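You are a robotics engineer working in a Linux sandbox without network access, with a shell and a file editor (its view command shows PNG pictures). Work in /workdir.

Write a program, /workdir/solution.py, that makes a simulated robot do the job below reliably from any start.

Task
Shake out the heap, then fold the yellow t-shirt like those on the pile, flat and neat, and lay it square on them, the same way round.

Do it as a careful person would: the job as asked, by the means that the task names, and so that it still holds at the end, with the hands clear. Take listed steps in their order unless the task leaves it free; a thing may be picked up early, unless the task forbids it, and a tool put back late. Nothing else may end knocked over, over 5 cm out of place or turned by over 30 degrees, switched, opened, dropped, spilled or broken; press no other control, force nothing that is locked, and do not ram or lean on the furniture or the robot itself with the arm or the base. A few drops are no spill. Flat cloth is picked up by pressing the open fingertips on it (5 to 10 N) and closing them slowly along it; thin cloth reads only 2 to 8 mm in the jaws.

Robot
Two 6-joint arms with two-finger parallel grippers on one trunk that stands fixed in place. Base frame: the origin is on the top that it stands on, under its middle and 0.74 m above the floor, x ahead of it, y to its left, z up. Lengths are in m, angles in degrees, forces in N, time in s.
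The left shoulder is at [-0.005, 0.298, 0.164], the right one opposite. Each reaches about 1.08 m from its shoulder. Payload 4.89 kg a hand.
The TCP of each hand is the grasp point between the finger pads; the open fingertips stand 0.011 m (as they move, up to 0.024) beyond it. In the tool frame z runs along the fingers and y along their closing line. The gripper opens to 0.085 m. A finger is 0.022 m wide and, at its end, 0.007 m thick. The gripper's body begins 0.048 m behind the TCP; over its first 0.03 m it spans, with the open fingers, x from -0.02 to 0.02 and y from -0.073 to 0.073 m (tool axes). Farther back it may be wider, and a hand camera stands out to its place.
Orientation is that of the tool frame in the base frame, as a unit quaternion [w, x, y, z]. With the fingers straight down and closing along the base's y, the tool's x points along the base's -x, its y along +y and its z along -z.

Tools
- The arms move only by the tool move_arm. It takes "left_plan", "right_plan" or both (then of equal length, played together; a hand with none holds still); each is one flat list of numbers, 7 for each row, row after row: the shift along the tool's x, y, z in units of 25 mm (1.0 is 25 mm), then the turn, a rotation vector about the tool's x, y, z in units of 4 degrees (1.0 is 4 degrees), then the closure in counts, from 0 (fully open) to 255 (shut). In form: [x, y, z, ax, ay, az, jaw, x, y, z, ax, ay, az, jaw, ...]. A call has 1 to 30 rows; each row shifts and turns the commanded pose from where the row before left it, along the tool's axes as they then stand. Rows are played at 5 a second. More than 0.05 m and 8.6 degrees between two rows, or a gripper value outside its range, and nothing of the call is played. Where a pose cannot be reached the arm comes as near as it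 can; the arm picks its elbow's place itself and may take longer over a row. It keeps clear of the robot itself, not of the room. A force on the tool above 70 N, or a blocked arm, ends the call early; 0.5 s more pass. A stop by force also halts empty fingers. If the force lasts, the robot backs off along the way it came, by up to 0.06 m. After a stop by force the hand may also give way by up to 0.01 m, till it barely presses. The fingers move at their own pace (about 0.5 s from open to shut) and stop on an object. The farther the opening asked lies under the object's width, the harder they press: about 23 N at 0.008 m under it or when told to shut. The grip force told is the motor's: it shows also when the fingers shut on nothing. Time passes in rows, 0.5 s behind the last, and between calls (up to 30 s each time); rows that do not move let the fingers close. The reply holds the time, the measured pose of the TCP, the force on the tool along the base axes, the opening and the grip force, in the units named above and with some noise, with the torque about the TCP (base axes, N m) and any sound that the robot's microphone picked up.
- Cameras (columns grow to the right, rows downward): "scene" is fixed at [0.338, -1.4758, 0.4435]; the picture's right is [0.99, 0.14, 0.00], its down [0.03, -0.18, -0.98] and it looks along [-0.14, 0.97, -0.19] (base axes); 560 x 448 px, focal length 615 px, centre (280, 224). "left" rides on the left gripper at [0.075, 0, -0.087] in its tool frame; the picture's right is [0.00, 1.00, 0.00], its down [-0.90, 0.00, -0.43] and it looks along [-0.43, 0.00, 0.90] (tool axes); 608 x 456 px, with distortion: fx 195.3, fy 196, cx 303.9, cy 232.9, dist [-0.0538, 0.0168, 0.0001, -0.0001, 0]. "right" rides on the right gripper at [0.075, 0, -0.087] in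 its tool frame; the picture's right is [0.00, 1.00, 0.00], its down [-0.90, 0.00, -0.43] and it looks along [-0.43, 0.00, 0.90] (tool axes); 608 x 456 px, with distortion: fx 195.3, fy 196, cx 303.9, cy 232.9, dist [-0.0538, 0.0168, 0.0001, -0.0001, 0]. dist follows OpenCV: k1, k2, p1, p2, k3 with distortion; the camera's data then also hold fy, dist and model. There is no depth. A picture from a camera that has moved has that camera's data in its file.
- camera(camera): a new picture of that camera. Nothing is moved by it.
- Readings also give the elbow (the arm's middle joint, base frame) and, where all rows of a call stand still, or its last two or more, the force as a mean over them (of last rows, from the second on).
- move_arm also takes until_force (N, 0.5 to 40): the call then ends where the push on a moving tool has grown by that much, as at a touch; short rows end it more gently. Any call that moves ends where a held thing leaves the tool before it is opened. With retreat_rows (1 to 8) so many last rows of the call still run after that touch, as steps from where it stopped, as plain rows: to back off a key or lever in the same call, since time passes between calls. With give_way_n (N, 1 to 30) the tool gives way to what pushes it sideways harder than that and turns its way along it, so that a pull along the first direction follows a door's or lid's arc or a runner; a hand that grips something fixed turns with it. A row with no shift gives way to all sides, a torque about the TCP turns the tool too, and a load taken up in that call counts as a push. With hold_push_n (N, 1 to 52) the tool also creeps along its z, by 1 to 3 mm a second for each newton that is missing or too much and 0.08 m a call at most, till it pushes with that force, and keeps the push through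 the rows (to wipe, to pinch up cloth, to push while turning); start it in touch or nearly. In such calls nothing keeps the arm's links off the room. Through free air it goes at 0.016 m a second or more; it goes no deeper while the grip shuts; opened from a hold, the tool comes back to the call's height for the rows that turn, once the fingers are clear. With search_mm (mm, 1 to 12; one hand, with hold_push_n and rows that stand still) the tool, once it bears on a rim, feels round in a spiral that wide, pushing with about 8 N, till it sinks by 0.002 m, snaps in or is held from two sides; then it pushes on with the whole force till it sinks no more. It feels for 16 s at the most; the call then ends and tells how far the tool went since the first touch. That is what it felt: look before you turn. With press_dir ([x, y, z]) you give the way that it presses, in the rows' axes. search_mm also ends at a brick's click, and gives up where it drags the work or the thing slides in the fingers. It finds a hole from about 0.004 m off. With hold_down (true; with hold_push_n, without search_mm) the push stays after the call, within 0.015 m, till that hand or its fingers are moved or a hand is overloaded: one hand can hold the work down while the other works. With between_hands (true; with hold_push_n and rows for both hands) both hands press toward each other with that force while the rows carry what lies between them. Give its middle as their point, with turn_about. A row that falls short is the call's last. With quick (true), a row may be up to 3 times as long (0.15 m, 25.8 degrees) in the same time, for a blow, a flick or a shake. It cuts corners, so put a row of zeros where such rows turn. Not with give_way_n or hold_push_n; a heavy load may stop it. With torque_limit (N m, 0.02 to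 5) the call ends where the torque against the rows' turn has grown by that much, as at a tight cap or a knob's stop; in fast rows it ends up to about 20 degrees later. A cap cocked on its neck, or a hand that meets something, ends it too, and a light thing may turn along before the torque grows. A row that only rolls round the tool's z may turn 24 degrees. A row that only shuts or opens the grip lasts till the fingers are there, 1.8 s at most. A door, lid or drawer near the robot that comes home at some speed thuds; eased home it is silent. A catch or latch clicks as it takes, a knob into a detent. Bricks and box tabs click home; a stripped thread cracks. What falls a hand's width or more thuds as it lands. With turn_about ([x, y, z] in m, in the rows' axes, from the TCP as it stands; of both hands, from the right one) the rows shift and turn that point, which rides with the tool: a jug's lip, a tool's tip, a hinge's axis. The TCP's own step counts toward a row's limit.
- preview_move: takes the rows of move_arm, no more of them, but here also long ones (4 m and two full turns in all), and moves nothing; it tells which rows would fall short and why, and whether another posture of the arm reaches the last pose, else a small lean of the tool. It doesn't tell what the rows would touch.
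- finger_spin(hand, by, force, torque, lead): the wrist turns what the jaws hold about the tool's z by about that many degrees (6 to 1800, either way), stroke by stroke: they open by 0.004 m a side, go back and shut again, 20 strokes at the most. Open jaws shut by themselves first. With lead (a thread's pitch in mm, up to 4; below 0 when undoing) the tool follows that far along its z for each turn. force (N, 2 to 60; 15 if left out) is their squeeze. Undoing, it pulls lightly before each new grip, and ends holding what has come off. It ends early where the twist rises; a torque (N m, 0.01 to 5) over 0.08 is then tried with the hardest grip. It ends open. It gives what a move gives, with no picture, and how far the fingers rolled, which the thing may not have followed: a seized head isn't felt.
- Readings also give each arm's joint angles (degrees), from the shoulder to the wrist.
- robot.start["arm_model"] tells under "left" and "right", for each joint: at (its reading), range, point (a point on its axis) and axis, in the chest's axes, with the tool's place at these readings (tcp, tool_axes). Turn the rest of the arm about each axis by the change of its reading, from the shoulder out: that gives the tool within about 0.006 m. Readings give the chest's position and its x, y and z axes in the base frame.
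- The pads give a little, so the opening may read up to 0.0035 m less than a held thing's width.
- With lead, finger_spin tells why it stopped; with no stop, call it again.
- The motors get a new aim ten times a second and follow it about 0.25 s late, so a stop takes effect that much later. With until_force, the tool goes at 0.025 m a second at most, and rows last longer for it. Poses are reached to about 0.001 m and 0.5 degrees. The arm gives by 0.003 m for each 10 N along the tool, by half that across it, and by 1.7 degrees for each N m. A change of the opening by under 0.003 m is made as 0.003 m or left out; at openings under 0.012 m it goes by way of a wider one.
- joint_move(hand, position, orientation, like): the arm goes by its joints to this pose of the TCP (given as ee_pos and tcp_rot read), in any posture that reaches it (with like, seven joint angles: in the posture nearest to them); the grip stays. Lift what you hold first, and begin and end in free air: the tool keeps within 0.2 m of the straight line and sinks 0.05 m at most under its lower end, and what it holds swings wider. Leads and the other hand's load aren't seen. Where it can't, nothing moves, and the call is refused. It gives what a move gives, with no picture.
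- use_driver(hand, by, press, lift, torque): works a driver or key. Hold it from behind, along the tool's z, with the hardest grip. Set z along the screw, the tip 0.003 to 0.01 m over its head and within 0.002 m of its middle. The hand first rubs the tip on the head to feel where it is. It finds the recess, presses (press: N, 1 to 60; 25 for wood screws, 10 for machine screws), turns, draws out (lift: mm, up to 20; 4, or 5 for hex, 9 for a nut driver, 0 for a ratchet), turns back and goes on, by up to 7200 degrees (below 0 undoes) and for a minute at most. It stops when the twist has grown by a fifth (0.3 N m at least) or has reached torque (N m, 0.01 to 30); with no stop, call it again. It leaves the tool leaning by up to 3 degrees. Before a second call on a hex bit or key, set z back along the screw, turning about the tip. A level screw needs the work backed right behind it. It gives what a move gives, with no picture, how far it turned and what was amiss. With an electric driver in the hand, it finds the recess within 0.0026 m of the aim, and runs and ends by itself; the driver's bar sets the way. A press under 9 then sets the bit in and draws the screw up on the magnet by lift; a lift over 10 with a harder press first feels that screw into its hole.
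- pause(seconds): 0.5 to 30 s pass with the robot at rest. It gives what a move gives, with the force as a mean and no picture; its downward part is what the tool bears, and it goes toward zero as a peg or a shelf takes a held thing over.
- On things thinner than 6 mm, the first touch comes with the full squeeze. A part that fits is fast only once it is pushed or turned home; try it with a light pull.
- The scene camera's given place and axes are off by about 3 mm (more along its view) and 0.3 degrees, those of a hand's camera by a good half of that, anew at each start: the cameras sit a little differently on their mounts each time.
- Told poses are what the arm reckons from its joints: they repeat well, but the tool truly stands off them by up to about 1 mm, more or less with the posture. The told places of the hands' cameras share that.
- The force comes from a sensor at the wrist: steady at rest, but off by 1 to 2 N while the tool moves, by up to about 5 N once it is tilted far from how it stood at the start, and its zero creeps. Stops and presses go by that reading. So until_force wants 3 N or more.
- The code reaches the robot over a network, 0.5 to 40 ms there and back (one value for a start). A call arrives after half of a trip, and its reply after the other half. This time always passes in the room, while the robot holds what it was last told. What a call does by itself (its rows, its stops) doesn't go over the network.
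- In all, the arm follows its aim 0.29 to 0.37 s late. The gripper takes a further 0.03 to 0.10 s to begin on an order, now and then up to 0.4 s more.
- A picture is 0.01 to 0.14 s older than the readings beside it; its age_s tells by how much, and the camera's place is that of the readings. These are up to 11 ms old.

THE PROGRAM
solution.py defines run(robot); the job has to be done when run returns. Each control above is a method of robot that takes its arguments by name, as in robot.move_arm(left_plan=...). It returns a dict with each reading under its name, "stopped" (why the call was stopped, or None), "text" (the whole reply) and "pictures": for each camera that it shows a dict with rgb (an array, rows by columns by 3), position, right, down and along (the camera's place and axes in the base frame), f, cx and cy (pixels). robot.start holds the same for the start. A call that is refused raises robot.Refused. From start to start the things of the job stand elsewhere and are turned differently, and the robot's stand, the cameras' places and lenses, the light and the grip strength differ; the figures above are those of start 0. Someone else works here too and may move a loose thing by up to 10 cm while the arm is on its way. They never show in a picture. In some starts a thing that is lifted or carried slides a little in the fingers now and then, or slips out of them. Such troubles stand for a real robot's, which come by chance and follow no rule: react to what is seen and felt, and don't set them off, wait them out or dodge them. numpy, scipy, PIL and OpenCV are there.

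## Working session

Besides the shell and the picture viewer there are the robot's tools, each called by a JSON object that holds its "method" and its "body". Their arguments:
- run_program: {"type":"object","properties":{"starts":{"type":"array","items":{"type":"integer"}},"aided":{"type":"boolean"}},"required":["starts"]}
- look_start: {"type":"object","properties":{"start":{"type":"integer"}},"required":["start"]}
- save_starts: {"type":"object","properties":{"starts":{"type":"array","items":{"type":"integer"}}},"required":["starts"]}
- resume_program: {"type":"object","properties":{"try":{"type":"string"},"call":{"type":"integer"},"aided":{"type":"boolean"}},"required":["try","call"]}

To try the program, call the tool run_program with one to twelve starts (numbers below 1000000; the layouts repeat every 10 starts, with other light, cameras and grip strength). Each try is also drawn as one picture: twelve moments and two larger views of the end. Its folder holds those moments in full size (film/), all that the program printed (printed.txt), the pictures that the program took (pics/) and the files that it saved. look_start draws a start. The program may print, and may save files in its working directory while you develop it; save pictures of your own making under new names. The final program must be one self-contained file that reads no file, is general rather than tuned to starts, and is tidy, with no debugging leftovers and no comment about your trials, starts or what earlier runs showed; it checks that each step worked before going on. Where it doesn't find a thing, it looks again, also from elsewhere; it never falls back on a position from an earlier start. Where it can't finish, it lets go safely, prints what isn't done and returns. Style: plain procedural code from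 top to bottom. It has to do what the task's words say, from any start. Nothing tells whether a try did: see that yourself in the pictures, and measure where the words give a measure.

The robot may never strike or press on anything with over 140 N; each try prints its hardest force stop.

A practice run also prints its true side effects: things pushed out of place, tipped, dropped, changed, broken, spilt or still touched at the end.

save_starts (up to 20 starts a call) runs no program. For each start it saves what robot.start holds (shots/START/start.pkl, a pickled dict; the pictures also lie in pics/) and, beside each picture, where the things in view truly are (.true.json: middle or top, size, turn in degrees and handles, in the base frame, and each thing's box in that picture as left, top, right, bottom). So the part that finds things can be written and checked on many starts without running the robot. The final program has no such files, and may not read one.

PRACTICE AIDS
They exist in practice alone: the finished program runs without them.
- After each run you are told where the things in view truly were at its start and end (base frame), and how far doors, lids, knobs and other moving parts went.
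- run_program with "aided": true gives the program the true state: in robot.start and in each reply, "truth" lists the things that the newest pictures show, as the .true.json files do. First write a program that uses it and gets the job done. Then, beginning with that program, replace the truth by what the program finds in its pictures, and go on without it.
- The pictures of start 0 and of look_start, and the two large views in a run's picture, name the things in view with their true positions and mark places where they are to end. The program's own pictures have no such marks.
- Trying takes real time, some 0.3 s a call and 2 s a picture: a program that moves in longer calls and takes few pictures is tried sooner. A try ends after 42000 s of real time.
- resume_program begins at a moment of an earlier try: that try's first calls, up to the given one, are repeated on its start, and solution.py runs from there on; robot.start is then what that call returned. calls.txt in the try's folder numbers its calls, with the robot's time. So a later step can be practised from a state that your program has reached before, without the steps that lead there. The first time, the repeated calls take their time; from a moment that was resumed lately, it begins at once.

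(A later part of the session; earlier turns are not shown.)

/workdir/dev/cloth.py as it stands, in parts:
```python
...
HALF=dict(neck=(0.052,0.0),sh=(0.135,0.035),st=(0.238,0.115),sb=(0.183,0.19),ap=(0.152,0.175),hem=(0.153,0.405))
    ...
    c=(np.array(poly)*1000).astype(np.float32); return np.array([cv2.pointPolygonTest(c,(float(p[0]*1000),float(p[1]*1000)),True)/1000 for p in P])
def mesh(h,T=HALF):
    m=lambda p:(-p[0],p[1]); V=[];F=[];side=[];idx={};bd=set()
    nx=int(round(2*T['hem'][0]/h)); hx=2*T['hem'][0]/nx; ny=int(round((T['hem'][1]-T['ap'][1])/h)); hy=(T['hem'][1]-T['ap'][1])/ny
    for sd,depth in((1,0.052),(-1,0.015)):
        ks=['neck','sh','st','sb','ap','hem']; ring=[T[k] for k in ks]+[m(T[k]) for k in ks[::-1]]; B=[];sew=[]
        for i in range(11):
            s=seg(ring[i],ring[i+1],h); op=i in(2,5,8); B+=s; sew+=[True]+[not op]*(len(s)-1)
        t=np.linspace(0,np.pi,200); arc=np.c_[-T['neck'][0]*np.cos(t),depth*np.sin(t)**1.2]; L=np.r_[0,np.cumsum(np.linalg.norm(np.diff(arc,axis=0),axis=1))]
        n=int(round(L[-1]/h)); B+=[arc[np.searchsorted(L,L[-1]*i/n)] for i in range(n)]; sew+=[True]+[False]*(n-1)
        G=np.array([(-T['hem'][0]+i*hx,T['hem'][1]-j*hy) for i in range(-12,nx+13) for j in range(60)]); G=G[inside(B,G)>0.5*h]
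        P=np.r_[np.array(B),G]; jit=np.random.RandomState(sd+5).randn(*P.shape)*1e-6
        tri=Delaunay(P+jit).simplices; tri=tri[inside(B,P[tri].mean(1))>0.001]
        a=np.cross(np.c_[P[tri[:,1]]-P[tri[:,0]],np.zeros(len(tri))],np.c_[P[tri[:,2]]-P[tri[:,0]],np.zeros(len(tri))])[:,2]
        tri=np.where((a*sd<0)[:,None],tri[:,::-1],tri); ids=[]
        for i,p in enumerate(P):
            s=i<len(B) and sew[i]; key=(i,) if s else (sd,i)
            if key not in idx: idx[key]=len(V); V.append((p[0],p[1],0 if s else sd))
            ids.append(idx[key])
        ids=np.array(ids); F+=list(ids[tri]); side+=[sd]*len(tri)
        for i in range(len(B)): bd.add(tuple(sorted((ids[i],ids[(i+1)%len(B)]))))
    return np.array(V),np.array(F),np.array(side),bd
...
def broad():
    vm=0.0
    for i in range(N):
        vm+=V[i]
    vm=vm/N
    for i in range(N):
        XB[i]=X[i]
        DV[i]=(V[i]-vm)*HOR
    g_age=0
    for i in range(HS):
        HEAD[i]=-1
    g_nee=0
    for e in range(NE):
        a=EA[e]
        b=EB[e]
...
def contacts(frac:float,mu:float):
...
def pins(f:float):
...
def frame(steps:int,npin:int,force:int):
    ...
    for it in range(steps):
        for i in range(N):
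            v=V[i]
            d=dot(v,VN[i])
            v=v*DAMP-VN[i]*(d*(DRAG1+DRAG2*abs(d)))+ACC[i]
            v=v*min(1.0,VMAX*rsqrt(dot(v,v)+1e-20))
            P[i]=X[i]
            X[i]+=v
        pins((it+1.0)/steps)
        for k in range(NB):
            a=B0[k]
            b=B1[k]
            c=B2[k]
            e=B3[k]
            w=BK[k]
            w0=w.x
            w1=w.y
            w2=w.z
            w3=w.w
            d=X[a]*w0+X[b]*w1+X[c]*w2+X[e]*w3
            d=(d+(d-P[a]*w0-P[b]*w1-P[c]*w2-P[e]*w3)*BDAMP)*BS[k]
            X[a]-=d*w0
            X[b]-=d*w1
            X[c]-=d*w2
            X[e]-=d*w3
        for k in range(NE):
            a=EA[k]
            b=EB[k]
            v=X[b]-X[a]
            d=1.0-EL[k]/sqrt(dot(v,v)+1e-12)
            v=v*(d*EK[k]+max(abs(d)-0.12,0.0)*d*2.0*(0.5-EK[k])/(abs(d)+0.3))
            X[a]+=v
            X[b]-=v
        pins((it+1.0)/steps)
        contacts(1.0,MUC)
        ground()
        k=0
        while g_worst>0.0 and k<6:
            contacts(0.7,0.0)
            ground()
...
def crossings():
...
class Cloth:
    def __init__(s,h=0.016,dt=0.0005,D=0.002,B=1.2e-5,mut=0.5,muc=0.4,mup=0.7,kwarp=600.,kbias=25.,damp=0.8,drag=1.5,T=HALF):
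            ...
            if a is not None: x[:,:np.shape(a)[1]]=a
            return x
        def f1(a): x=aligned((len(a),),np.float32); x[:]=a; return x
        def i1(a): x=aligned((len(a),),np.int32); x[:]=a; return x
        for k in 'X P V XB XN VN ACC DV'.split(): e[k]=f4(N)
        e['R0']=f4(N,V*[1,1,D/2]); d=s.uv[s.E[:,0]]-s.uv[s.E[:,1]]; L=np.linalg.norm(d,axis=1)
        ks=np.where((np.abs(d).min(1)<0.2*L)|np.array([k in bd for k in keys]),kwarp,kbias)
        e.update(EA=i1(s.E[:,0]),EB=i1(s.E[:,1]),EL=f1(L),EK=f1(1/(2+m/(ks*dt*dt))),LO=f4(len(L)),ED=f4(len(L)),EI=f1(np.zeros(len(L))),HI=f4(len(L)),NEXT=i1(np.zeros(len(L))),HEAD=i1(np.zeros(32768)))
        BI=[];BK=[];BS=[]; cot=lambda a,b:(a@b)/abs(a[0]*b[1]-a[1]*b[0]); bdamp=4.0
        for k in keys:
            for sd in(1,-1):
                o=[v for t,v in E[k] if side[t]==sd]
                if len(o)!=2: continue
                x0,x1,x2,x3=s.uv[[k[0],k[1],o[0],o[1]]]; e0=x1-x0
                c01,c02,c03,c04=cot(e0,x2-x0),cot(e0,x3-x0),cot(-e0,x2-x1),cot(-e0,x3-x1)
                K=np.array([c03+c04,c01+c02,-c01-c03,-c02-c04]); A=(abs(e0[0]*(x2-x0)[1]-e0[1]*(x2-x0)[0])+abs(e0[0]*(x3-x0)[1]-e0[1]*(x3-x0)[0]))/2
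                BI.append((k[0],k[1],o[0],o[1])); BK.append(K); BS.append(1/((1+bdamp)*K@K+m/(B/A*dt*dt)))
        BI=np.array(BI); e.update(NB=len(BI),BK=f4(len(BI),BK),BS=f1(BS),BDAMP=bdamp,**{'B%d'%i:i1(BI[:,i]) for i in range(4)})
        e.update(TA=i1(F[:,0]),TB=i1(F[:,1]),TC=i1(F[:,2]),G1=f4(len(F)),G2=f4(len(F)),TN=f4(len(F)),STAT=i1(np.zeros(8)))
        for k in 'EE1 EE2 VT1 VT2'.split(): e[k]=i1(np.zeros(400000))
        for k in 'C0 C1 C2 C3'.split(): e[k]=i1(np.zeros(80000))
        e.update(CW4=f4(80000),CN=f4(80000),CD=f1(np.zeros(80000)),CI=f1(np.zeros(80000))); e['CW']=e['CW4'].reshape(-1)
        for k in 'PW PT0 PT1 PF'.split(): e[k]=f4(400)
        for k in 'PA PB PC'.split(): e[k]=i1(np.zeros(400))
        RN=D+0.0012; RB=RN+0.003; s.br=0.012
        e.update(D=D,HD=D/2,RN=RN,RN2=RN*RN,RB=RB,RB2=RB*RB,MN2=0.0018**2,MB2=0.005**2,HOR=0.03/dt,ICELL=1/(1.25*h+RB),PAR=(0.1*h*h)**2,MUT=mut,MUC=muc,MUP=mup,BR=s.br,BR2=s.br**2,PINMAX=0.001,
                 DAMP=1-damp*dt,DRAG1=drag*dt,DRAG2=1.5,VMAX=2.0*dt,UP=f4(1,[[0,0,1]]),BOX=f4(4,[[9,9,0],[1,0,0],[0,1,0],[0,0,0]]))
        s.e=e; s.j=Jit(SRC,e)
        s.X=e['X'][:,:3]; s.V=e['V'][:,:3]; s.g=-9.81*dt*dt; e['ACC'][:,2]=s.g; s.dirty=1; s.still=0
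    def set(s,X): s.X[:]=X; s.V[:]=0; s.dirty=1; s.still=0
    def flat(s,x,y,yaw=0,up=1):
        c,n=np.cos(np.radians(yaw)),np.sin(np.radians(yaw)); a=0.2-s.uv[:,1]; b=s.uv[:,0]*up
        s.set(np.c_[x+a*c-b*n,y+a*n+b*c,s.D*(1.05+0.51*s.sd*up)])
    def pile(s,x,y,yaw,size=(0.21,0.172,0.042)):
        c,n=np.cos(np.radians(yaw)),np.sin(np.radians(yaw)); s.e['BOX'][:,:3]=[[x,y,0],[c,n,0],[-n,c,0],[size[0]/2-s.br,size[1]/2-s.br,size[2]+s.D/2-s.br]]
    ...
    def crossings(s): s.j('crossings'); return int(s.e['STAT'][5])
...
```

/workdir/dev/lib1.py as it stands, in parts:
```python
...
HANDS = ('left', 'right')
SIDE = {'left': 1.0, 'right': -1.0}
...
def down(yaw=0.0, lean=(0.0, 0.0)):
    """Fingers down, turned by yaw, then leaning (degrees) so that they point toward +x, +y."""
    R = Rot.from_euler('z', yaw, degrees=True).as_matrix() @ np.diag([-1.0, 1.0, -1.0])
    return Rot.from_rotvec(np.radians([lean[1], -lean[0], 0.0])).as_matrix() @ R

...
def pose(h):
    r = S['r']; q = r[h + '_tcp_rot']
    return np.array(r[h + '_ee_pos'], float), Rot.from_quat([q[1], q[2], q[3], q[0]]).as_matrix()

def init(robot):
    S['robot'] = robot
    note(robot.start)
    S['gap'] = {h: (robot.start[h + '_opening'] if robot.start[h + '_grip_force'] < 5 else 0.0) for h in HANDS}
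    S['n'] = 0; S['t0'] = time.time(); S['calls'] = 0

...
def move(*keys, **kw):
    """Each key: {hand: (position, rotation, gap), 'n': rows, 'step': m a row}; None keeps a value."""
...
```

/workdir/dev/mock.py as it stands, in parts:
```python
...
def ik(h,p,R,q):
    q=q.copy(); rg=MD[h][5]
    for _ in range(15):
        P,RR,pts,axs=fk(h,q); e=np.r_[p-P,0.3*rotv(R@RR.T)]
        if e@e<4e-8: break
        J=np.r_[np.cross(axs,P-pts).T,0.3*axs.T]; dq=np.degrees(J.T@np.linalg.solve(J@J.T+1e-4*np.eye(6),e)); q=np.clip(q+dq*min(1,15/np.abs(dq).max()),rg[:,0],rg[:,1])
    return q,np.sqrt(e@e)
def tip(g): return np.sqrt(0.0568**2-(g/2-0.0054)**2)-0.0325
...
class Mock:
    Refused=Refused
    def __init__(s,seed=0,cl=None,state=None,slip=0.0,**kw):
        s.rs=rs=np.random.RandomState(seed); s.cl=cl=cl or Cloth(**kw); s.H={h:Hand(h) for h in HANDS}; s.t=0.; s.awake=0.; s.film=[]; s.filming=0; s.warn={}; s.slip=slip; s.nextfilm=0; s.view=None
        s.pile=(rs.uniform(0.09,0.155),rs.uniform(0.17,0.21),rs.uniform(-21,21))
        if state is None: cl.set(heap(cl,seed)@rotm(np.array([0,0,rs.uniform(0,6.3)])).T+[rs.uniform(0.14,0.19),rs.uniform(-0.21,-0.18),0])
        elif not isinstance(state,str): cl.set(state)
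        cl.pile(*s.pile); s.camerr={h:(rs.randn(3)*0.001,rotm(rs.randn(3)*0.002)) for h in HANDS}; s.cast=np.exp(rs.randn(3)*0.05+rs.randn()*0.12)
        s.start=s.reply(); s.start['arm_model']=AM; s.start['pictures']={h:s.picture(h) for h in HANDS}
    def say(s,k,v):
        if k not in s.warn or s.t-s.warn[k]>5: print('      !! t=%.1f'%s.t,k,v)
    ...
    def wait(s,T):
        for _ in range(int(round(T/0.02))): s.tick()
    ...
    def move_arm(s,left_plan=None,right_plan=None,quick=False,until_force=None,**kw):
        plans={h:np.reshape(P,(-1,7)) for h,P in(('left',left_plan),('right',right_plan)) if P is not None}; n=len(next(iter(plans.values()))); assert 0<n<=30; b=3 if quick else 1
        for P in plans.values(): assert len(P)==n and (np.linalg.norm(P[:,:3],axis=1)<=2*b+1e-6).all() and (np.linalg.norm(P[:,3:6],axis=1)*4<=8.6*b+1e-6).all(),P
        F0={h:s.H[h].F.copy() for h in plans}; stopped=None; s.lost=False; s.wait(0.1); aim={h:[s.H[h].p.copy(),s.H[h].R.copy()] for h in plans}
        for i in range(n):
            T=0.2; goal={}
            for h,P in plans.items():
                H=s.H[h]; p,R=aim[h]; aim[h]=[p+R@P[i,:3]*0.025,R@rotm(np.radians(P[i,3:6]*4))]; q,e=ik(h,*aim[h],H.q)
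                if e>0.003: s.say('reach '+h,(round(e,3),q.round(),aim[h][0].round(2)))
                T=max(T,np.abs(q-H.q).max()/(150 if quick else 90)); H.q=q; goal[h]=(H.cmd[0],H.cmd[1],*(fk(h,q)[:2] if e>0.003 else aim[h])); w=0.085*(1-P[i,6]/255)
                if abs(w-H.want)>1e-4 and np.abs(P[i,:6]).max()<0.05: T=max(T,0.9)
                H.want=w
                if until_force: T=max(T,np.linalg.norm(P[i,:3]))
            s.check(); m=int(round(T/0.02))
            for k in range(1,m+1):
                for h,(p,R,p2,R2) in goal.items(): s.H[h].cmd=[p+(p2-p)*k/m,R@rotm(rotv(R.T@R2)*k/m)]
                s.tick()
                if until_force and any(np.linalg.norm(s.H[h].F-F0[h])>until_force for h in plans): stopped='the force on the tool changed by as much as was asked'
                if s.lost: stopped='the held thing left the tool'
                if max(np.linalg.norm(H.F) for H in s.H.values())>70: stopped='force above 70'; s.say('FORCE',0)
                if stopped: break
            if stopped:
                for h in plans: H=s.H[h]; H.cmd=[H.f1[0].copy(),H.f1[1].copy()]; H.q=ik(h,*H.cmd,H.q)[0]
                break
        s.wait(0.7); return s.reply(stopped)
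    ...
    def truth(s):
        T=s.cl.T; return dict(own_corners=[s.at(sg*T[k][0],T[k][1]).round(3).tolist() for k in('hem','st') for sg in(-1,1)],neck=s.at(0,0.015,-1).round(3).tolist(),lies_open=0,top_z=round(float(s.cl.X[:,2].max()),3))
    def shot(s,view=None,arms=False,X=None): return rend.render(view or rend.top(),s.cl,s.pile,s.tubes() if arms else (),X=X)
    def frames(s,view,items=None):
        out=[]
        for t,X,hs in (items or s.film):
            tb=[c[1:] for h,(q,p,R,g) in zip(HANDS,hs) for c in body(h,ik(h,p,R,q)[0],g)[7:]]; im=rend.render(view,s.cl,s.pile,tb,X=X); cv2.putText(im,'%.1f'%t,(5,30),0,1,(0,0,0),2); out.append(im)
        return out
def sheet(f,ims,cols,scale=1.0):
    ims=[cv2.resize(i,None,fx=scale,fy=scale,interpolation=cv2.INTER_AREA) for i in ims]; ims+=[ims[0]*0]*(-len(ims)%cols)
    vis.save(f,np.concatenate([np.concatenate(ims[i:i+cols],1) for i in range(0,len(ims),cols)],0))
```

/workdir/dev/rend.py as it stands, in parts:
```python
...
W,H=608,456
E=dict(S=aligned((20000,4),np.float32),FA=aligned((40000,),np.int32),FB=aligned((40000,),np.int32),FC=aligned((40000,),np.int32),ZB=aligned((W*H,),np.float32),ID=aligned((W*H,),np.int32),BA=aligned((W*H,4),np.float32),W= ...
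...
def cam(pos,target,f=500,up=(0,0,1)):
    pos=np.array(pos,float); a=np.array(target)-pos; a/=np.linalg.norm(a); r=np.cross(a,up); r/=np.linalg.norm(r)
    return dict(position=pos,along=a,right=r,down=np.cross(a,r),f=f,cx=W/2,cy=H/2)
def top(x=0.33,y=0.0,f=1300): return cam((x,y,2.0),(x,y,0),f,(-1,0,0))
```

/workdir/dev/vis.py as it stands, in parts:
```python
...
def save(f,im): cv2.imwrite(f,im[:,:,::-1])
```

```bash
cd /workdir/dev && python - <<'E'
s=open('cloth.py').read()
s=s.replace('''        pins((it+1.0)/steps)
        contacts(1.0,MUC)''','''        pins((it+1.0)/steps)
        for e in range(REPS):
            for k in range(NS):
                a=SA[k]
                b=SB[k]
                v=X[b]-X[a]
                v=v*max(0.6-SL[k]*rsqrt(dot(v,v)+1e-12),0.0)
                X[a]+=v
                X[b]-=v
            pins((it+1.0)/steps)
        contacts(1.0,MUC)''')
s=s.replace("        BI=[];BK=[]","        st=(ks==kwarp).nonzero()[0][::-1]; e.update(REPS=reps,NS=len(st),SA=i1(s.E[st,0]),SB=i1(s.E[st,1]),SL=f1(0.6*L[st]*1.003))\n        BI=[];BK=[]").replace("T=HALF):\n        V,F,side,bd","T=HALF,reps=3):\n        V,F,side,bd")
open('cloth.py','w').write(s)
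E
cat > /tmp/cal2.py <<'E'
import sys; sys.path.insert(0,'/workdir/dev')
from mock import *
from multiprocessing import Pool
os.makedirs('/tmp/w',exist_ok=True); os.chdir('/tmp/w')
src=open('/workdir/dev/lib1.py').read()+open('/workdir/dev/e3.py').read()
def one(kw):
    g={}; exec(src,g); g['show']=lambda *a:0; cl=Cloth(**kw); cl.flat(0.42,-0.08,-36); m=Mock(0,cl,'keep'); g['init'](m); ims=[]; t=time.time()
    g['move']({'left':([0.5,-0.02,0.42],g['down'](0))}); P=g['shirt_points'](g['snap']('left'))
    V=dict(gap=0.06,force=False,dz=0.0,rows=1,shake=2)
    for tag, idx, width, z in (('c3',(0,3),0.46,0.45),('c4', (2, 3), 0.44, 0.48), ('c5', (0, 1), 0.28, 0.5)):
        ends = sorted([np.array(m.truth()['own_corners'][i][:2]) for i in idx], key=lambda e: -e[1]); goals={}
        for h,e in zip(HANDS,ends):
            p,d=g['grip_point'](P,e,0.015); goals[h]=(p,g['yaw_for'](h,d,-60*g['SIDE'][h]))
        g['pinch'](goals,V); P=g['lay_two'](V,tag,width,z); ims.append(m.shot(rend.top(0.45,-0.05,1500)))
    print(kw,cl.crossings(),m.awake,time.time()-t); return ims
sheet('/tmp/cal.png',sum(Pool(2).map(one,eval(sys.argv[1])),[]),3,0.9)
E
python /tmp/cal2.py "[dict(h=0.02,dt=0.001),dict(h=0.02,dt=0.001,B=4e-6)]" | grep -v "!!"
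```

```text
TRUTH c3 hang [[0.356, -0.354, 0.422], [0.344, -0.108, 0.305], [0.385, -0.201, 0.211], [0.368, 0.198, 0.441]] neck [0.363, 0.029, 0.268] open 0 top 0.467
width 0.54
TRUTH c3 flat [[0.586, -0.291, 0.012], [0.448, -0.078, 0.007], [0.421, -0.209, 0.001], [0.606, 0.145, 0.012]] neck [0.489, 0.041, 0.009] open 0 top 0.052
   STOPPED the force on the tool changed by as much as was asked
TRUTH c4 hang [[0.383, -0.225, 0.196], [0.427, 0.076, 0.182], [0.358, -0.302, 0.475], [0.355, 0.099, 0.498]] neck [0.356, -0.015, 0.43] open 0 top 0.498
width 0.4265
TRUTH c4 flat [[0.413, -0.197, 0.001], [0.451, 0.082, 0.001], [0.609, -0.284, 0.001], [0.651, 0.126, 0.033]] neck [0.543, -0.041, 0.005] open 0 top 0.064
   STOPPED the force on the tool changed by as much as was asked
TRUTH c5 hang [[0.367, -0.225, 0.495], [0.342, 0.057, 0.473], [0.34, -0.234, 0.213], [0.376, 0.107, 0.255]] neck [0.378, -0.031, 0.157] open 0 top 0.505
width 0.2885
TRUTH c5 flat [[0.596, -0.207, 0.004], [0.618, 0.077, 0.022], [0.479, -0.27, 0.001], [0.466, 0.071, 0.037]] neck [0.41, -0.047, 0.001] open 0 top 0.059
{'h': 0.02, 'dt': 0.001} 10 46.10000000000161 60.24283242225647
```

View /tmp/cal.png

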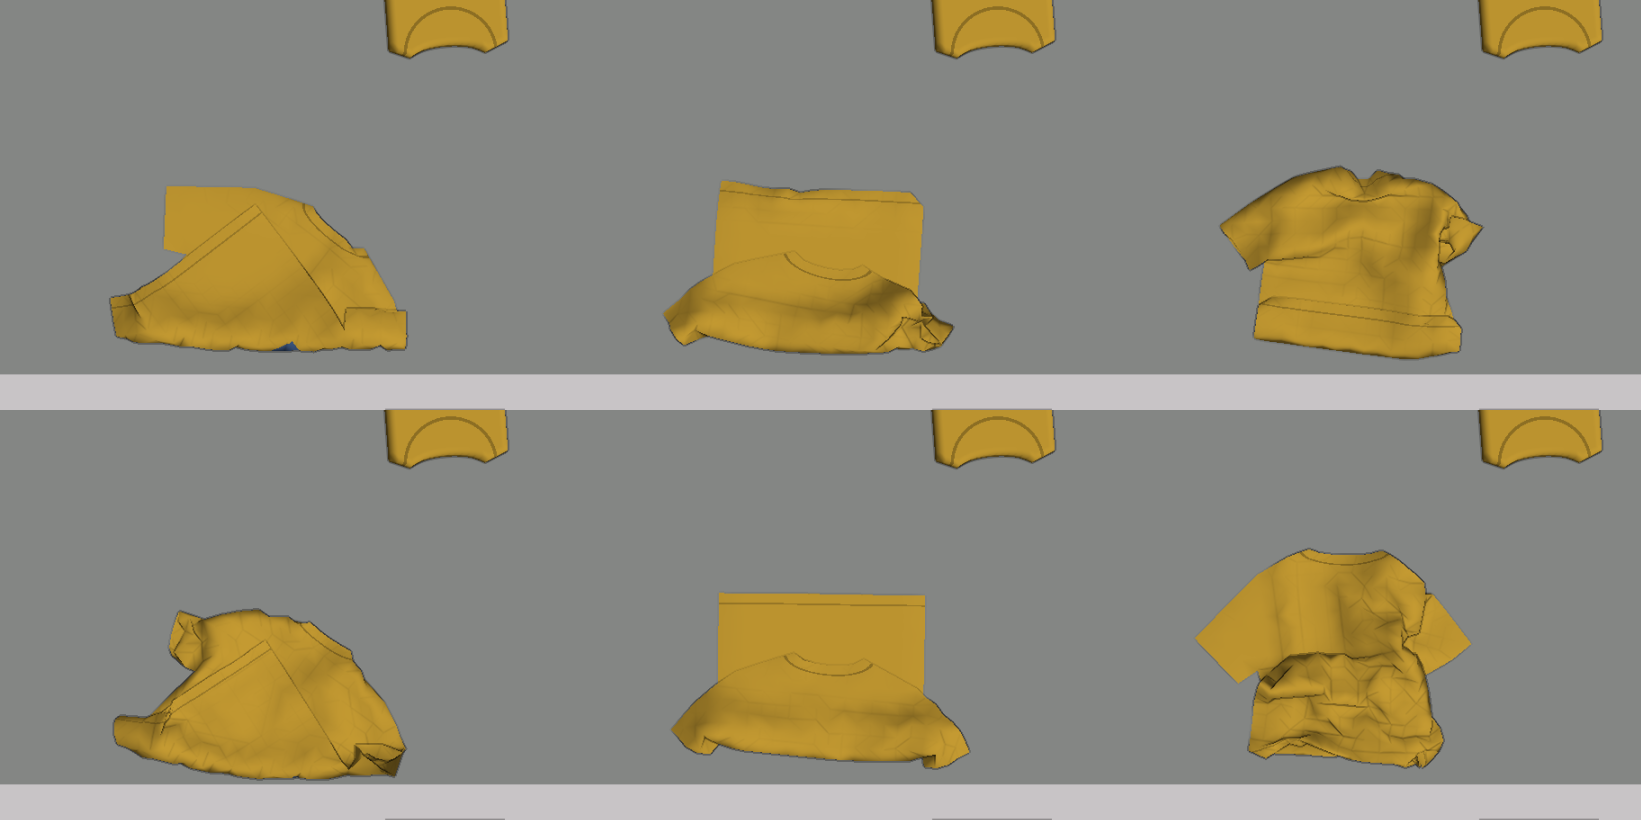

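```bash
cd /workdir/dev && python - <<'E'
s=open('cloth.py').read()
s=s.replace("            v=v*(d*EK[k]+max(abs(d)-0.12,0.0)*d*2.0*(0.5-EK[k])/(abs(d)+0.3))\n","            v=v*(max(d,0.0)*EK[k]+min(d,0.0)*KCOMP+0.15*(max(d-0.1,0.0)+max(min(d+0.1,0.0),-0.5)))\n")
s=s.replace("e.update(D=D,","e.update(KCOMP=1/(2+m/(kcomp*dt*dt)),D=D,").replace("reps=3):","reps=2,kcomp=6.):")
s=s.replace("        contacts(1.0,MUC)\n","        for i in range(N):\n            v=X[i]-P[i]\n            X[i]=P[i]+v*min(1.0,VMAX*rsqrt(dot(v,v)+1e-20))\n        contacts(1.0,MUC)\n").replace("VMAX=2.0*dt","VMAX=1.3*dt")
open('cloth.py','w').write(s)
s=open('mock.py').read()
s=s.replace("        s.t+=dt\n","        s.t+=dt\n        if os.environ.get('XC') and cl.still<10:\n            c=cl.crossings()\n            if (c>0)!=(getattr(s,'xc',0)>0): print('   XC',c,round(s.t,2),[(H.shut,len(H.tri),round(H.gap,3),H.F.round(1).tolist()) for H in Hs],cl.uv[cl.F[cl.e['STAT'][6]]].mean(0).round(3),cl.sd[cl.F[cl.e['STAT'][6]]],cl.uv[cl.E[cl.e['STAT'][7]]].mean(0).round(3),cl.sd[cl.E[cl.e['STAT'][7]]])\n            s.xc=c\n")
open('mock.py','w').write(s)
E
XC=1 python -u /tmp/cal2.py "[dict(h=0.02,dt=0.001),dict(h=0.02,dt=0.001,B=6e-6)]" | grep -v "!!"
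```

```text
TRUTH c3 hang [[0.359, -0.354, 0.435], [0.324, -0.112, 0.301], [0.38, -0.208, 0.195], [0.355, 0.193, 0.446]] neck [0.368, 0.033, 0.255] open 0 top 0.458
width 0.54
TRUTH c3 hang [[0.369, -0.345, 0.435], [0.327, -0.108, 0.308], [0.371, -0.211, 0.193], [0.354, 0.193, 0.442]] neck [0.363, 0.032, 0.252] open 0 top 0.458
width 0.54
TRUTH c3 flat [[0.654, -0.303, 0.016], [0.474, -0.091, 0.025], [0.397, -0.22, 0.001], [0.665, 0.108, 0.006]] neck [0.457, 0.032, 0.001] open 0 top 0.036
TRUTH c3 flat [[0.633, -0.306, 0.015], [0.471, -0.055, 0.006], [0.404, -0.214, 0.001], [0.698, 0.152, 0.008]] neck [0.469, 0.036, 0.001] open 0 top 0.044
   XC 10 33.8 [(True, 22, np.float64(0.014), [-0.5, -0.5, -0.4]), (True, 12, np.float64(0.007), [0.4, 0.4, -0.2])] [0.16  0.086] [-1. -1. -1.] [0.143 0.108] [1. 1.]
   STOPPED the force on the tool changed by as much as was asked
TRUTH c4 hang [[0.374, -0.163, 0.214], [0.384, 0.141, 0.251], [0.358, -0.303, 0.475], [0.388, 0.139, 0.477]] neck [0.364, -0.055, 0.386] open 0 top 0.494
width 0.4295
TRUTH c4 hang [[0.364, -0.241, 0.197], [0.367, 0.065, 0.207], [0.354, -0.348, 0.472], [0.352, 0.139, 0.484]] neck [0.34, -0.106, 0.39] open 0 top 0.486
width 0.52
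TRUTH c4 flat [[0.399, -0.232, 0.001], [0.407, 0.073, 0.001], [0.655, -0.313, 0.005], [0.614, 0.149, 0.001]] neck [0.524, -0.092, 0.005] open 0 top 0.032
TRUTH c4 flat [[0.411, -0.153, 0.001], [0.465, 0.147, 0.001], [0.615, -0.266, 0.001], [0.622, 0.184, 0.01]] neck [0.537, -0.022, 0.005] open 0 top 0.041
   STOPPED the force on the tool changed by as much as was asked
TRUTH c5 hang [[0.368, -0.228, 0.489], [0.359, 0.092, 0.487], [0.422, -0.251, 0.193], [0.342, 0.102, 0.193]] neck [0.368, -0.076, 0.118] open 0 top 0.504
width 0.33140000000000003
   STOPPED the force on the tool changed by as much as was asked
TRUTH c5 hang [[0.365, -0.231, 0.484], [0.368, 0.09, 0.477], [0.338, -0.243, 0.19], [0.357, 0.124, 0.195]] neck [0.378, -0.075, 0.118] open 0 top 0.497
width 0.3315
TRUTH c5 flat [[0.583, -0.203, 0.026], [0.584, 0.037, 0.041], [0.438, -0.238, 0.001], [0.464, 0.154, 0.001]] neck [0.335, -0.07, 0.001] open 0 top 0.041
{'h': 0.02, 'dt': 0.001} 0 52.160000000002555 114.10358619689941
TRUTH c5 flat [[0.584, -0.179, 0.034], [0.593, 0.056, 0.038], [0.445, -0.31, 0.001], [0.434, 0.15, 0.001]] neck [0.342, -0.073, 0.001] open 0 top 0.045
{'h': 0.02, 'dt': 0.001, 'B': 6e-06} 10 56.120000000003174 127.29467296600342
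```

View /tmp/cal.png

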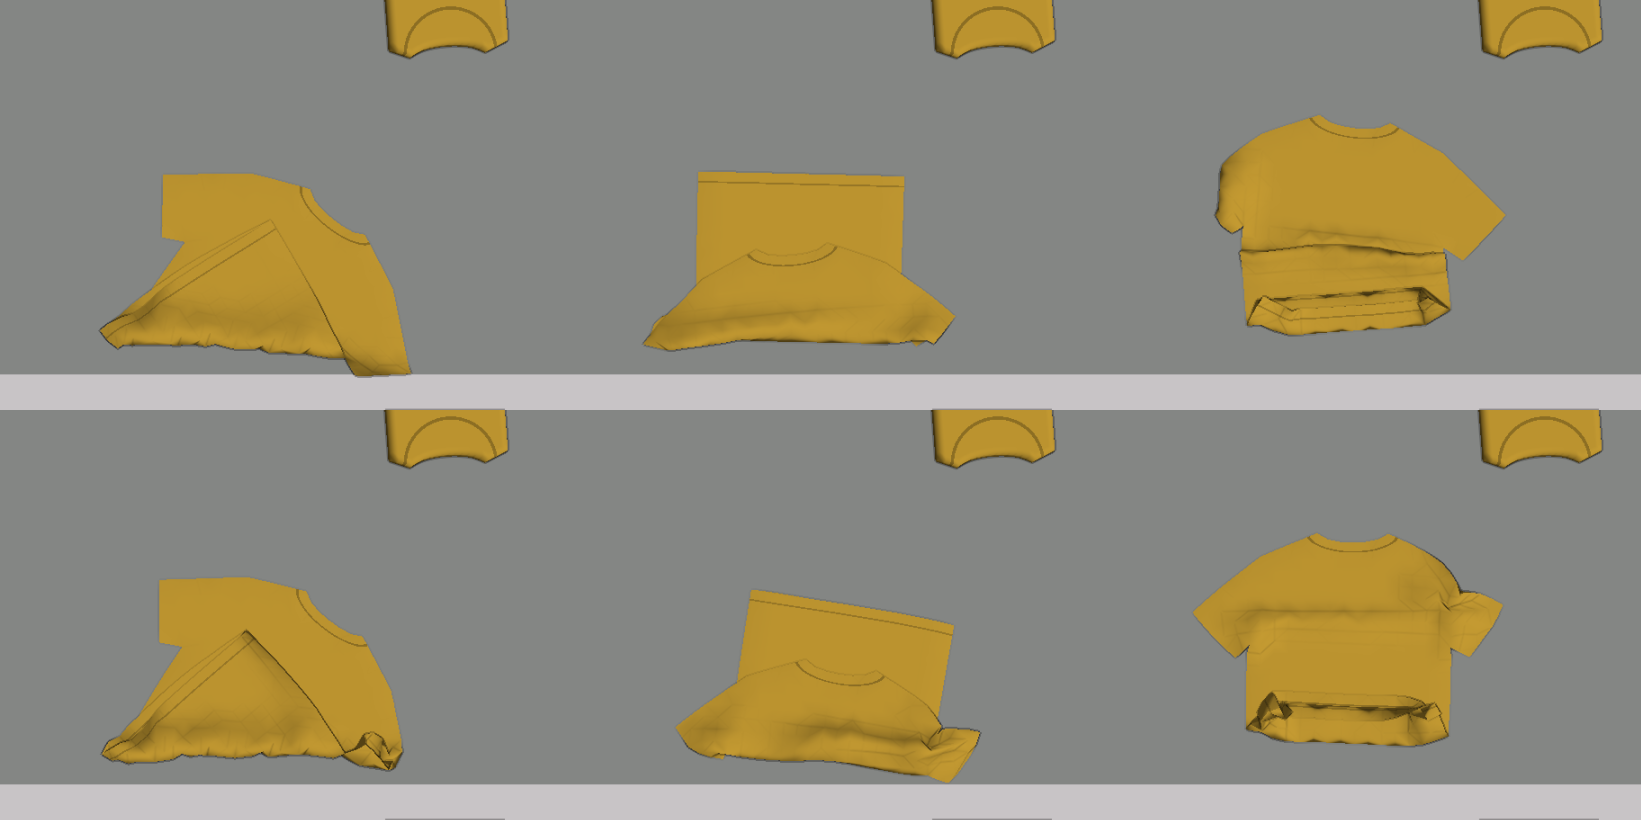

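```bash
cd /workdir/dev && cat > exp.py <<'E'
import sys; sys.path.insert(0,'/workdir/dev')
from mock import *
from multiprocessing import Pool
os.makedirs('/tmp/w',exist_ok=True); os.chdir('/tmp/w')
exec(open('/workdir/dev/lib1.py').read())
def e(a): return np.array([np.cos(np.radians(a)),np.sin(np.radians(a))])
def at(p,z): return np.array([p[0],p[1],z])
def tool(yaw,toward=(0,0)): return down(yaw,(-toward[0],-toward[1]))
def tcp(p,z,R,gap=0.0): return at(p,z)-R[:,2]*tip(gap)
def begin(seed=0,quiet=True,**kw):
    cl=Cloth(**kw); m=Mock(seed,cl,'keep') if cl.flat(0.4,-0.1) is None else 0; init(m)
    if quiet: m.say=lambda *a:0
    return m,cl
def pinch(G,gap,z=0.0):
    move({h:(tcp(p,0.1,R,gap),R,gap) for h,(p,R) in G.items()},{h:(tcp(p,z+0.011*abs(R[2,0]),R,gap),) for h,(p,R) in G.items()},{h:() for h in G})
    move({**{h:(tcp(p,z+0.011*abs(R[2,0]),R,0),None,0.0) for h,(p,R) in G.items()},'n':2})
def size(cl,yaw):
    a=cl.X[:,:2]@e(yaw); b=cl.X[:,:2]@e(yaw+90); return np.round([np.ptp(a),np.ptp(b),cl.X[:,2].max()],3),cl.crossings()
E
cat > /tmp/f1.py <<'E'
from exp import *
def classic(kw):
    m,cl=begin(**kw); c=np.array([0.42,-0.1]); cl.flat(*c,180,-1); ims=[]; view=rend.top(0.42,-0.1,1800); W=lambda u,v:c+[v-0.2,u]; f=0.082; w=0.028; gap=0.04
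    for sg in(1,-1):
        hs=('right','left') ; pts={hs[0]:(0.238-w,0.12),hs[1]:(0.153-w,0.388)}
        pinch({h:(W(sg*(u+gap/2),v),tool(0)) for h,(u,v) in pts.items()},gap); keys=[]
        for t in np.linspace(0,1,9)[1:]:
            R=tool(0,(0,sg*50*np.clip(2*t-1,0,1))); k={}
            for h,(u,v) in pts.items():
                r=u-f; a=np.pi*t; k[h]=(tcp(W(sg*(f+r*np.cos(a)),v),0.014*t+0.8*r*np.sin(a),R),R)
            keys.append(k)
        move(*keys); move({**{h:(pose(h)[0]-pose(h)[1][:,2]*0.01,None,0.03) for h in pts},'n':2},{h:(pose(h)[0]-pose(h)[1][:,2]*0.08,) for h in pts}); ims.append(m.shot(view)); print(size(cl,0))
    pts={'left':0.07,'right':-0.07}; v0=0.008+w; fv=0.212
    pinch({h:(W(u,v0-gap/2),tool(-90*SIDE[h])) for h,u in pts.items()},gap); keys=[]
    for t in np.linspace(0,1,13)[1:]:
        k={}
        for h,u in pts.items():
            R=tool(-90*SIDE[h],(-50*np.clip(2*t-1,0,1),0)); r=fv-v0; a=np.pi*t; k[h]=(tcp(W(u,fv-r*np.cos(a)),0.02*t+0.7*r*np.sin(a),R),R)
        keys.append(k)
    move(*keys); move({**{h:(pose(h)[0]-pose(h)[1][:,2]*0.01,None,0.03) for h in pts},'n':2},{h:(pose(h)[0]-pose(h)[1][:,2]*0.08,) for h in pts}); m.wait(1); ims.append(m.shot(view)); print(size(cl,0))
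    ims.append(m.shot(rend.cam((0.7,-0.45,0.25),(0.5,-0.1,0),900))); np.save('/tmp/pk_classic_%d.npy'%cl.N,cl.X); return ims
def tuck(kw):
    m,cl=begin(**kw); c=np.array([0.42,-0.1]); cl.flat(*c,0,1); ims=[]; view=rend.top(0.42,-0.1,1800); W=lambda u,v:c+[0.2-v,u]; f=0.09; gap=0.04
    for sg in(1,-1):
        pts={'left':0.04,'right':0.385}
        pinch({h:(W(sg*f,v),tool(0)) for h,v in pts.items()},gap); keys=[]
        for du,z,l in((-0.14,0.15,0),(-0.15,0.145,0),(-0.08,0.09,20),(-0.02,0.03,45),(-0.01,0.015,50)):
            R=tool(0,(0,-sg*l)); keys.append({h:(tcp(W(sg*(f+du-0.012),v),z,R),R) for h,v in pts.items()}); keys[-1]['step']=0.03
        move(*keys); move({**{h:(pose(h)[0]-pose(h)[1][:,2]*0.01,None,0.03) for h in pts},'n':2},{h:(pose(h)[0]-pose(h)[1][:,2]*0.08,) for h in pts}); ims.append(m.shot(view)); print(size(cl,0))
    pts={'left':0.07,'right':-0.07}; fv=0.218
    pinch({h:(W(u,fv),tool(-90*SIDE[h])) for h,u in pts.items()},gap); keys=[]
    for dv,z,l in((-0.17,0.18,0),(-0.18,0.175,0),(-0.09,0.10,20),(-0.02,0.035,45),(0.0,0.02,50)):
        keys.append({h:(tcp(W(u,fv+dv),z,tool(-90*SIDE[h],(l,0))),tool(-90*SIDE[h],(l,0))) for h,u in pts.items()}); keys[-1]['step']=0.03
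    move(*keys); move({**{h:(pose(h)[0]-pose(h)[1][:,2]*0.01,None,0.03) for h in pts},'n':2},{h:(pose(h)[0]-pose(h)[1][:,2]*0.08,) for h in pts}); m.wait(1); ims.append(m.shot(view)); print(size(cl,0))
    ims.append(m.shot(rend.cam((0.7,-0.45,0.25),(0.5,-0.1,0),900))); np.save('/tmp/pk_tuck_%d.npy'%cl.N,cl.X); return ims
def job(a): return globals()[a[0]](a[1])
t=time.time(); kw=dict(h=0.016,dt=0.001,B=8e-6)
sheet('/tmp/f1.png',sum(Pool(2).map(job,[('classic',kw),('tuck',kw)]),[]),4,0.75); print(time.time()-t)
E
PYTHONPATH=/workdir/dev python /tmp/f1.py
```

```text
Traceback (most recent call last):
  File "/tmp/f1.py", line 1, in <module>
    from exp import *
  File "/workdir/dev/exp.py", line 2, in <module>
    from mock import *
  File "/workdir/dev/mock.py", line 3, in <module>
    import sys, pickle, time, numpy as np, cv2
ModuleNotFoundError: No module named 'cv2'
```

View /tmp/f1.png

```text
The path /tmp/f1.png does not exist. Please provide a valid path.
```

```bash
cd /workdir/dev && echo $PYTHONPATH && cp /tmp/f1.py f1.py && python f1.py
```

```text
(array([0.41 , 0.309, 0.026]), 0)
   STOPPED force above 70
   STOPPED force above 70
(array([0.405, 0.163, 0.022]), 0)
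   STOPPED force above 70
   STOPPED force above 70
   STOPPED force above 70
   STOPPED force above 70
(array([0.408, 0.164, 0.022]), 0)
   SHORT right 0.019 [ 0.235 -0.112  0.082] [-3.7, -25.5, 0.0, 164.0, 136.0, 40.2, -5.8]
(array([0.405, 0.359, 0.032]), 0)
(array([0.4  , 0.237, 0.035]), 3)
(array([0.256, 0.268, 0.049]), 3)
37.08094358444214
```

View /tmp/f1.png

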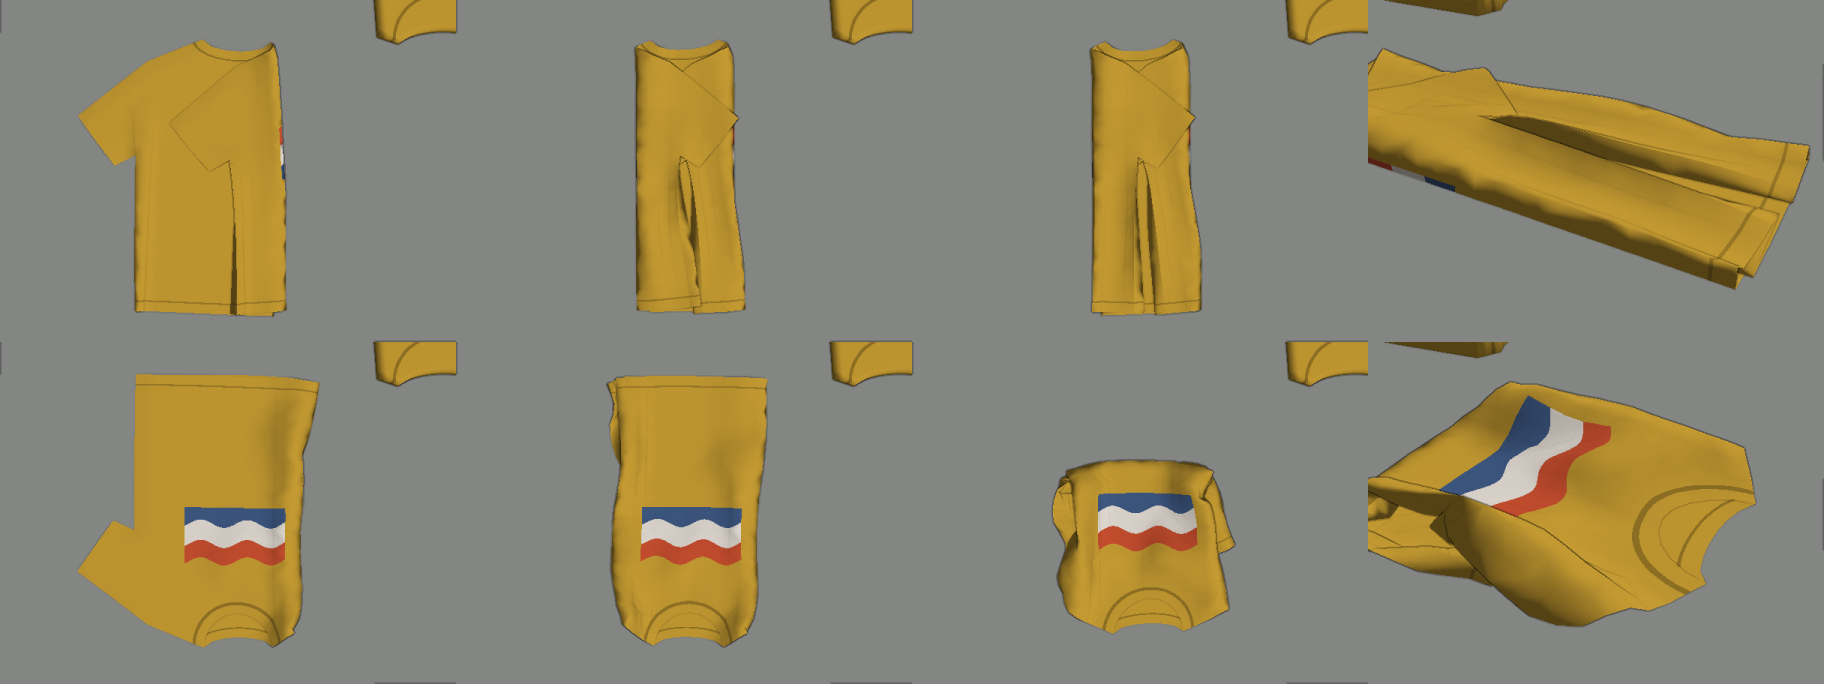

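```bash
cd /workdir/dev && python - <<'E'
s=open('mock.py').read()
s=s.replace("q,e=ik(h,*aim[h],H.q)\n                if e>0.003","q,e=(H.q,0) if s.free else ik(h,*aim[h],H.q)\n                if e>0.003").replace("    Refused=Refused\n","    Refused=Refused; free=False\n")
open('mock.py','w').write(s)
s=open('exp.py').read()
s=s.replace("    if quiet: m.say=lambda *a:0","    if quiet: m.say=lambda *a:0; m.free=True")
open('exp.py','w').write(s)
E
cat > f2.py <<'E'
from exp import *
def letgo(hs):
    move({**{h:(pose(h)[0]-pose(h)[1][:,2]*0.01,None,0.03) for h in hs},'n':2},{h:(pose(h)[0]-pose(h)[1][:,2]*0.08,) for h in hs})
def classic(kw):
    m,cl=begin(**kw); m.pile=(0.12,0.19,0); cl.pile(*m.pile); c=np.array([0.42,-0.1]); cl.flat(*c,180,-1); ims=[]; view=rend.top(0.42,-0.1,2400); W=lambda u,v:c+[v-0.2,u]; f=0.087; w=0.028; gap=0.04
    for sg in(1,-1):
        hs=('right','left') ; pts={hs[0]:(0.238-w,0.12),hs[1]:(0.153-w,0.388)}
        pinch({h:(W(sg*(u+gap/2),v),tool(0)) for h,(u,v) in pts.items()},gap); keys=[]
        for t in np.linspace(0,1,9)[1:]:
            R=tool(0,(0,sg*50*np.clip(2*t-1,0,1))); k={}
            for h,(u,v) in pts.items():
                r=u-f; a=np.pi*t; k[h]=(tcp(W(sg*(f+r*np.cos(a)+0.008*t),v),0.014*t+0.8*r*np.sin(a),R),R)
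            keys.append(k)
        move(*keys); letgo(pts); print(size(cl,0))
    ims.append(m.shot(view))
    pts={'left':0.07,'right':-0.07}; v0=0.008+w; fv=0.212
    pinch({h:(W(u,v0-gap/2),tool(-90*SIDE[h])) for h,u in pts.items()},gap); keys=[]
    for t in np.linspace(0,1,13)[1:]:
        k={}
        for h,u in pts.items():
            R=tool(-90*SIDE[h],(-50*np.clip(2*t-1,0,1),0)); r=fv-v0; a=np.pi*t; k[h]=(tcp(W(u,fv-r*np.cos(a)),0.025*t+0.7*r*np.sin(a),R),R)
        keys.append(k)
    move(*keys); letgo(pts); m.wait(1); ims.append(m.shot(view)); print(size(cl,0))
    ims.append(m.shot(rend.cam((0.7,-0.45,0.25),(0.5,-0.1,0),1100))); np.save('/tmp/pk_%d_%g.npy'%(cl.N,kw['B']),cl.X)
    X=cl.X.copy(); X[:,1]+=0.19-X[:,1].mean(); X[:,0]+=0.33-X[:,0].min(); cl.set(X); m.filming=0.6
    gap=0.06; pinch({'right':((0.33+0.035-gap/2,0.19),tool(90))},gap); R=tool(90,(45,0))
    move({'right':(tcp((0.30,0.19),0.07,R),R)},{'right':(tcp((0.22,0.19),0.09,R),R)},{'right':(tcp((0.12,0.19),0.075,R),R)},{'right':(tcp((0.035,0.19),0.058,R),R)}); letgo(['right']); m.wait(1)
    ims.append(m.shot(rend.top(0.12,0.19,2400))); print(size(cl,0))
    return ims+m.frames(rend.cam((0.0,-0.3,0.3),(0.25,0.19,0.03),800),m.film[-7:-3])
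t=time.time()
sheet('/tmp/f1.png',sum(Pool(2).map(classic,[dict(h=0.016,dt=0.001,B=8e-6),dict(h=0.016,dt=0.001,B=3e-6)]),[]),4,0.75); print(time.time()-t)
E
python f2.py
```

```text
(array([0.409, 0.31 , 0.02 ]), 1)
(array([0.403, 0.162, 0.029]), 1)
(array([0.229, 0.183, 0.043]), 1)
(array([0.209, 0.184, 0.091]), 3)
(array([0.41 , 0.31 , 0.021]), 0)
(array([0.405, 0.163, 0.023]), 1)
(array([0.231, 0.179, 0.04 ]), 1)
(array([0.227, 0.211, 0.085]), 6)
50.738295793533325
```

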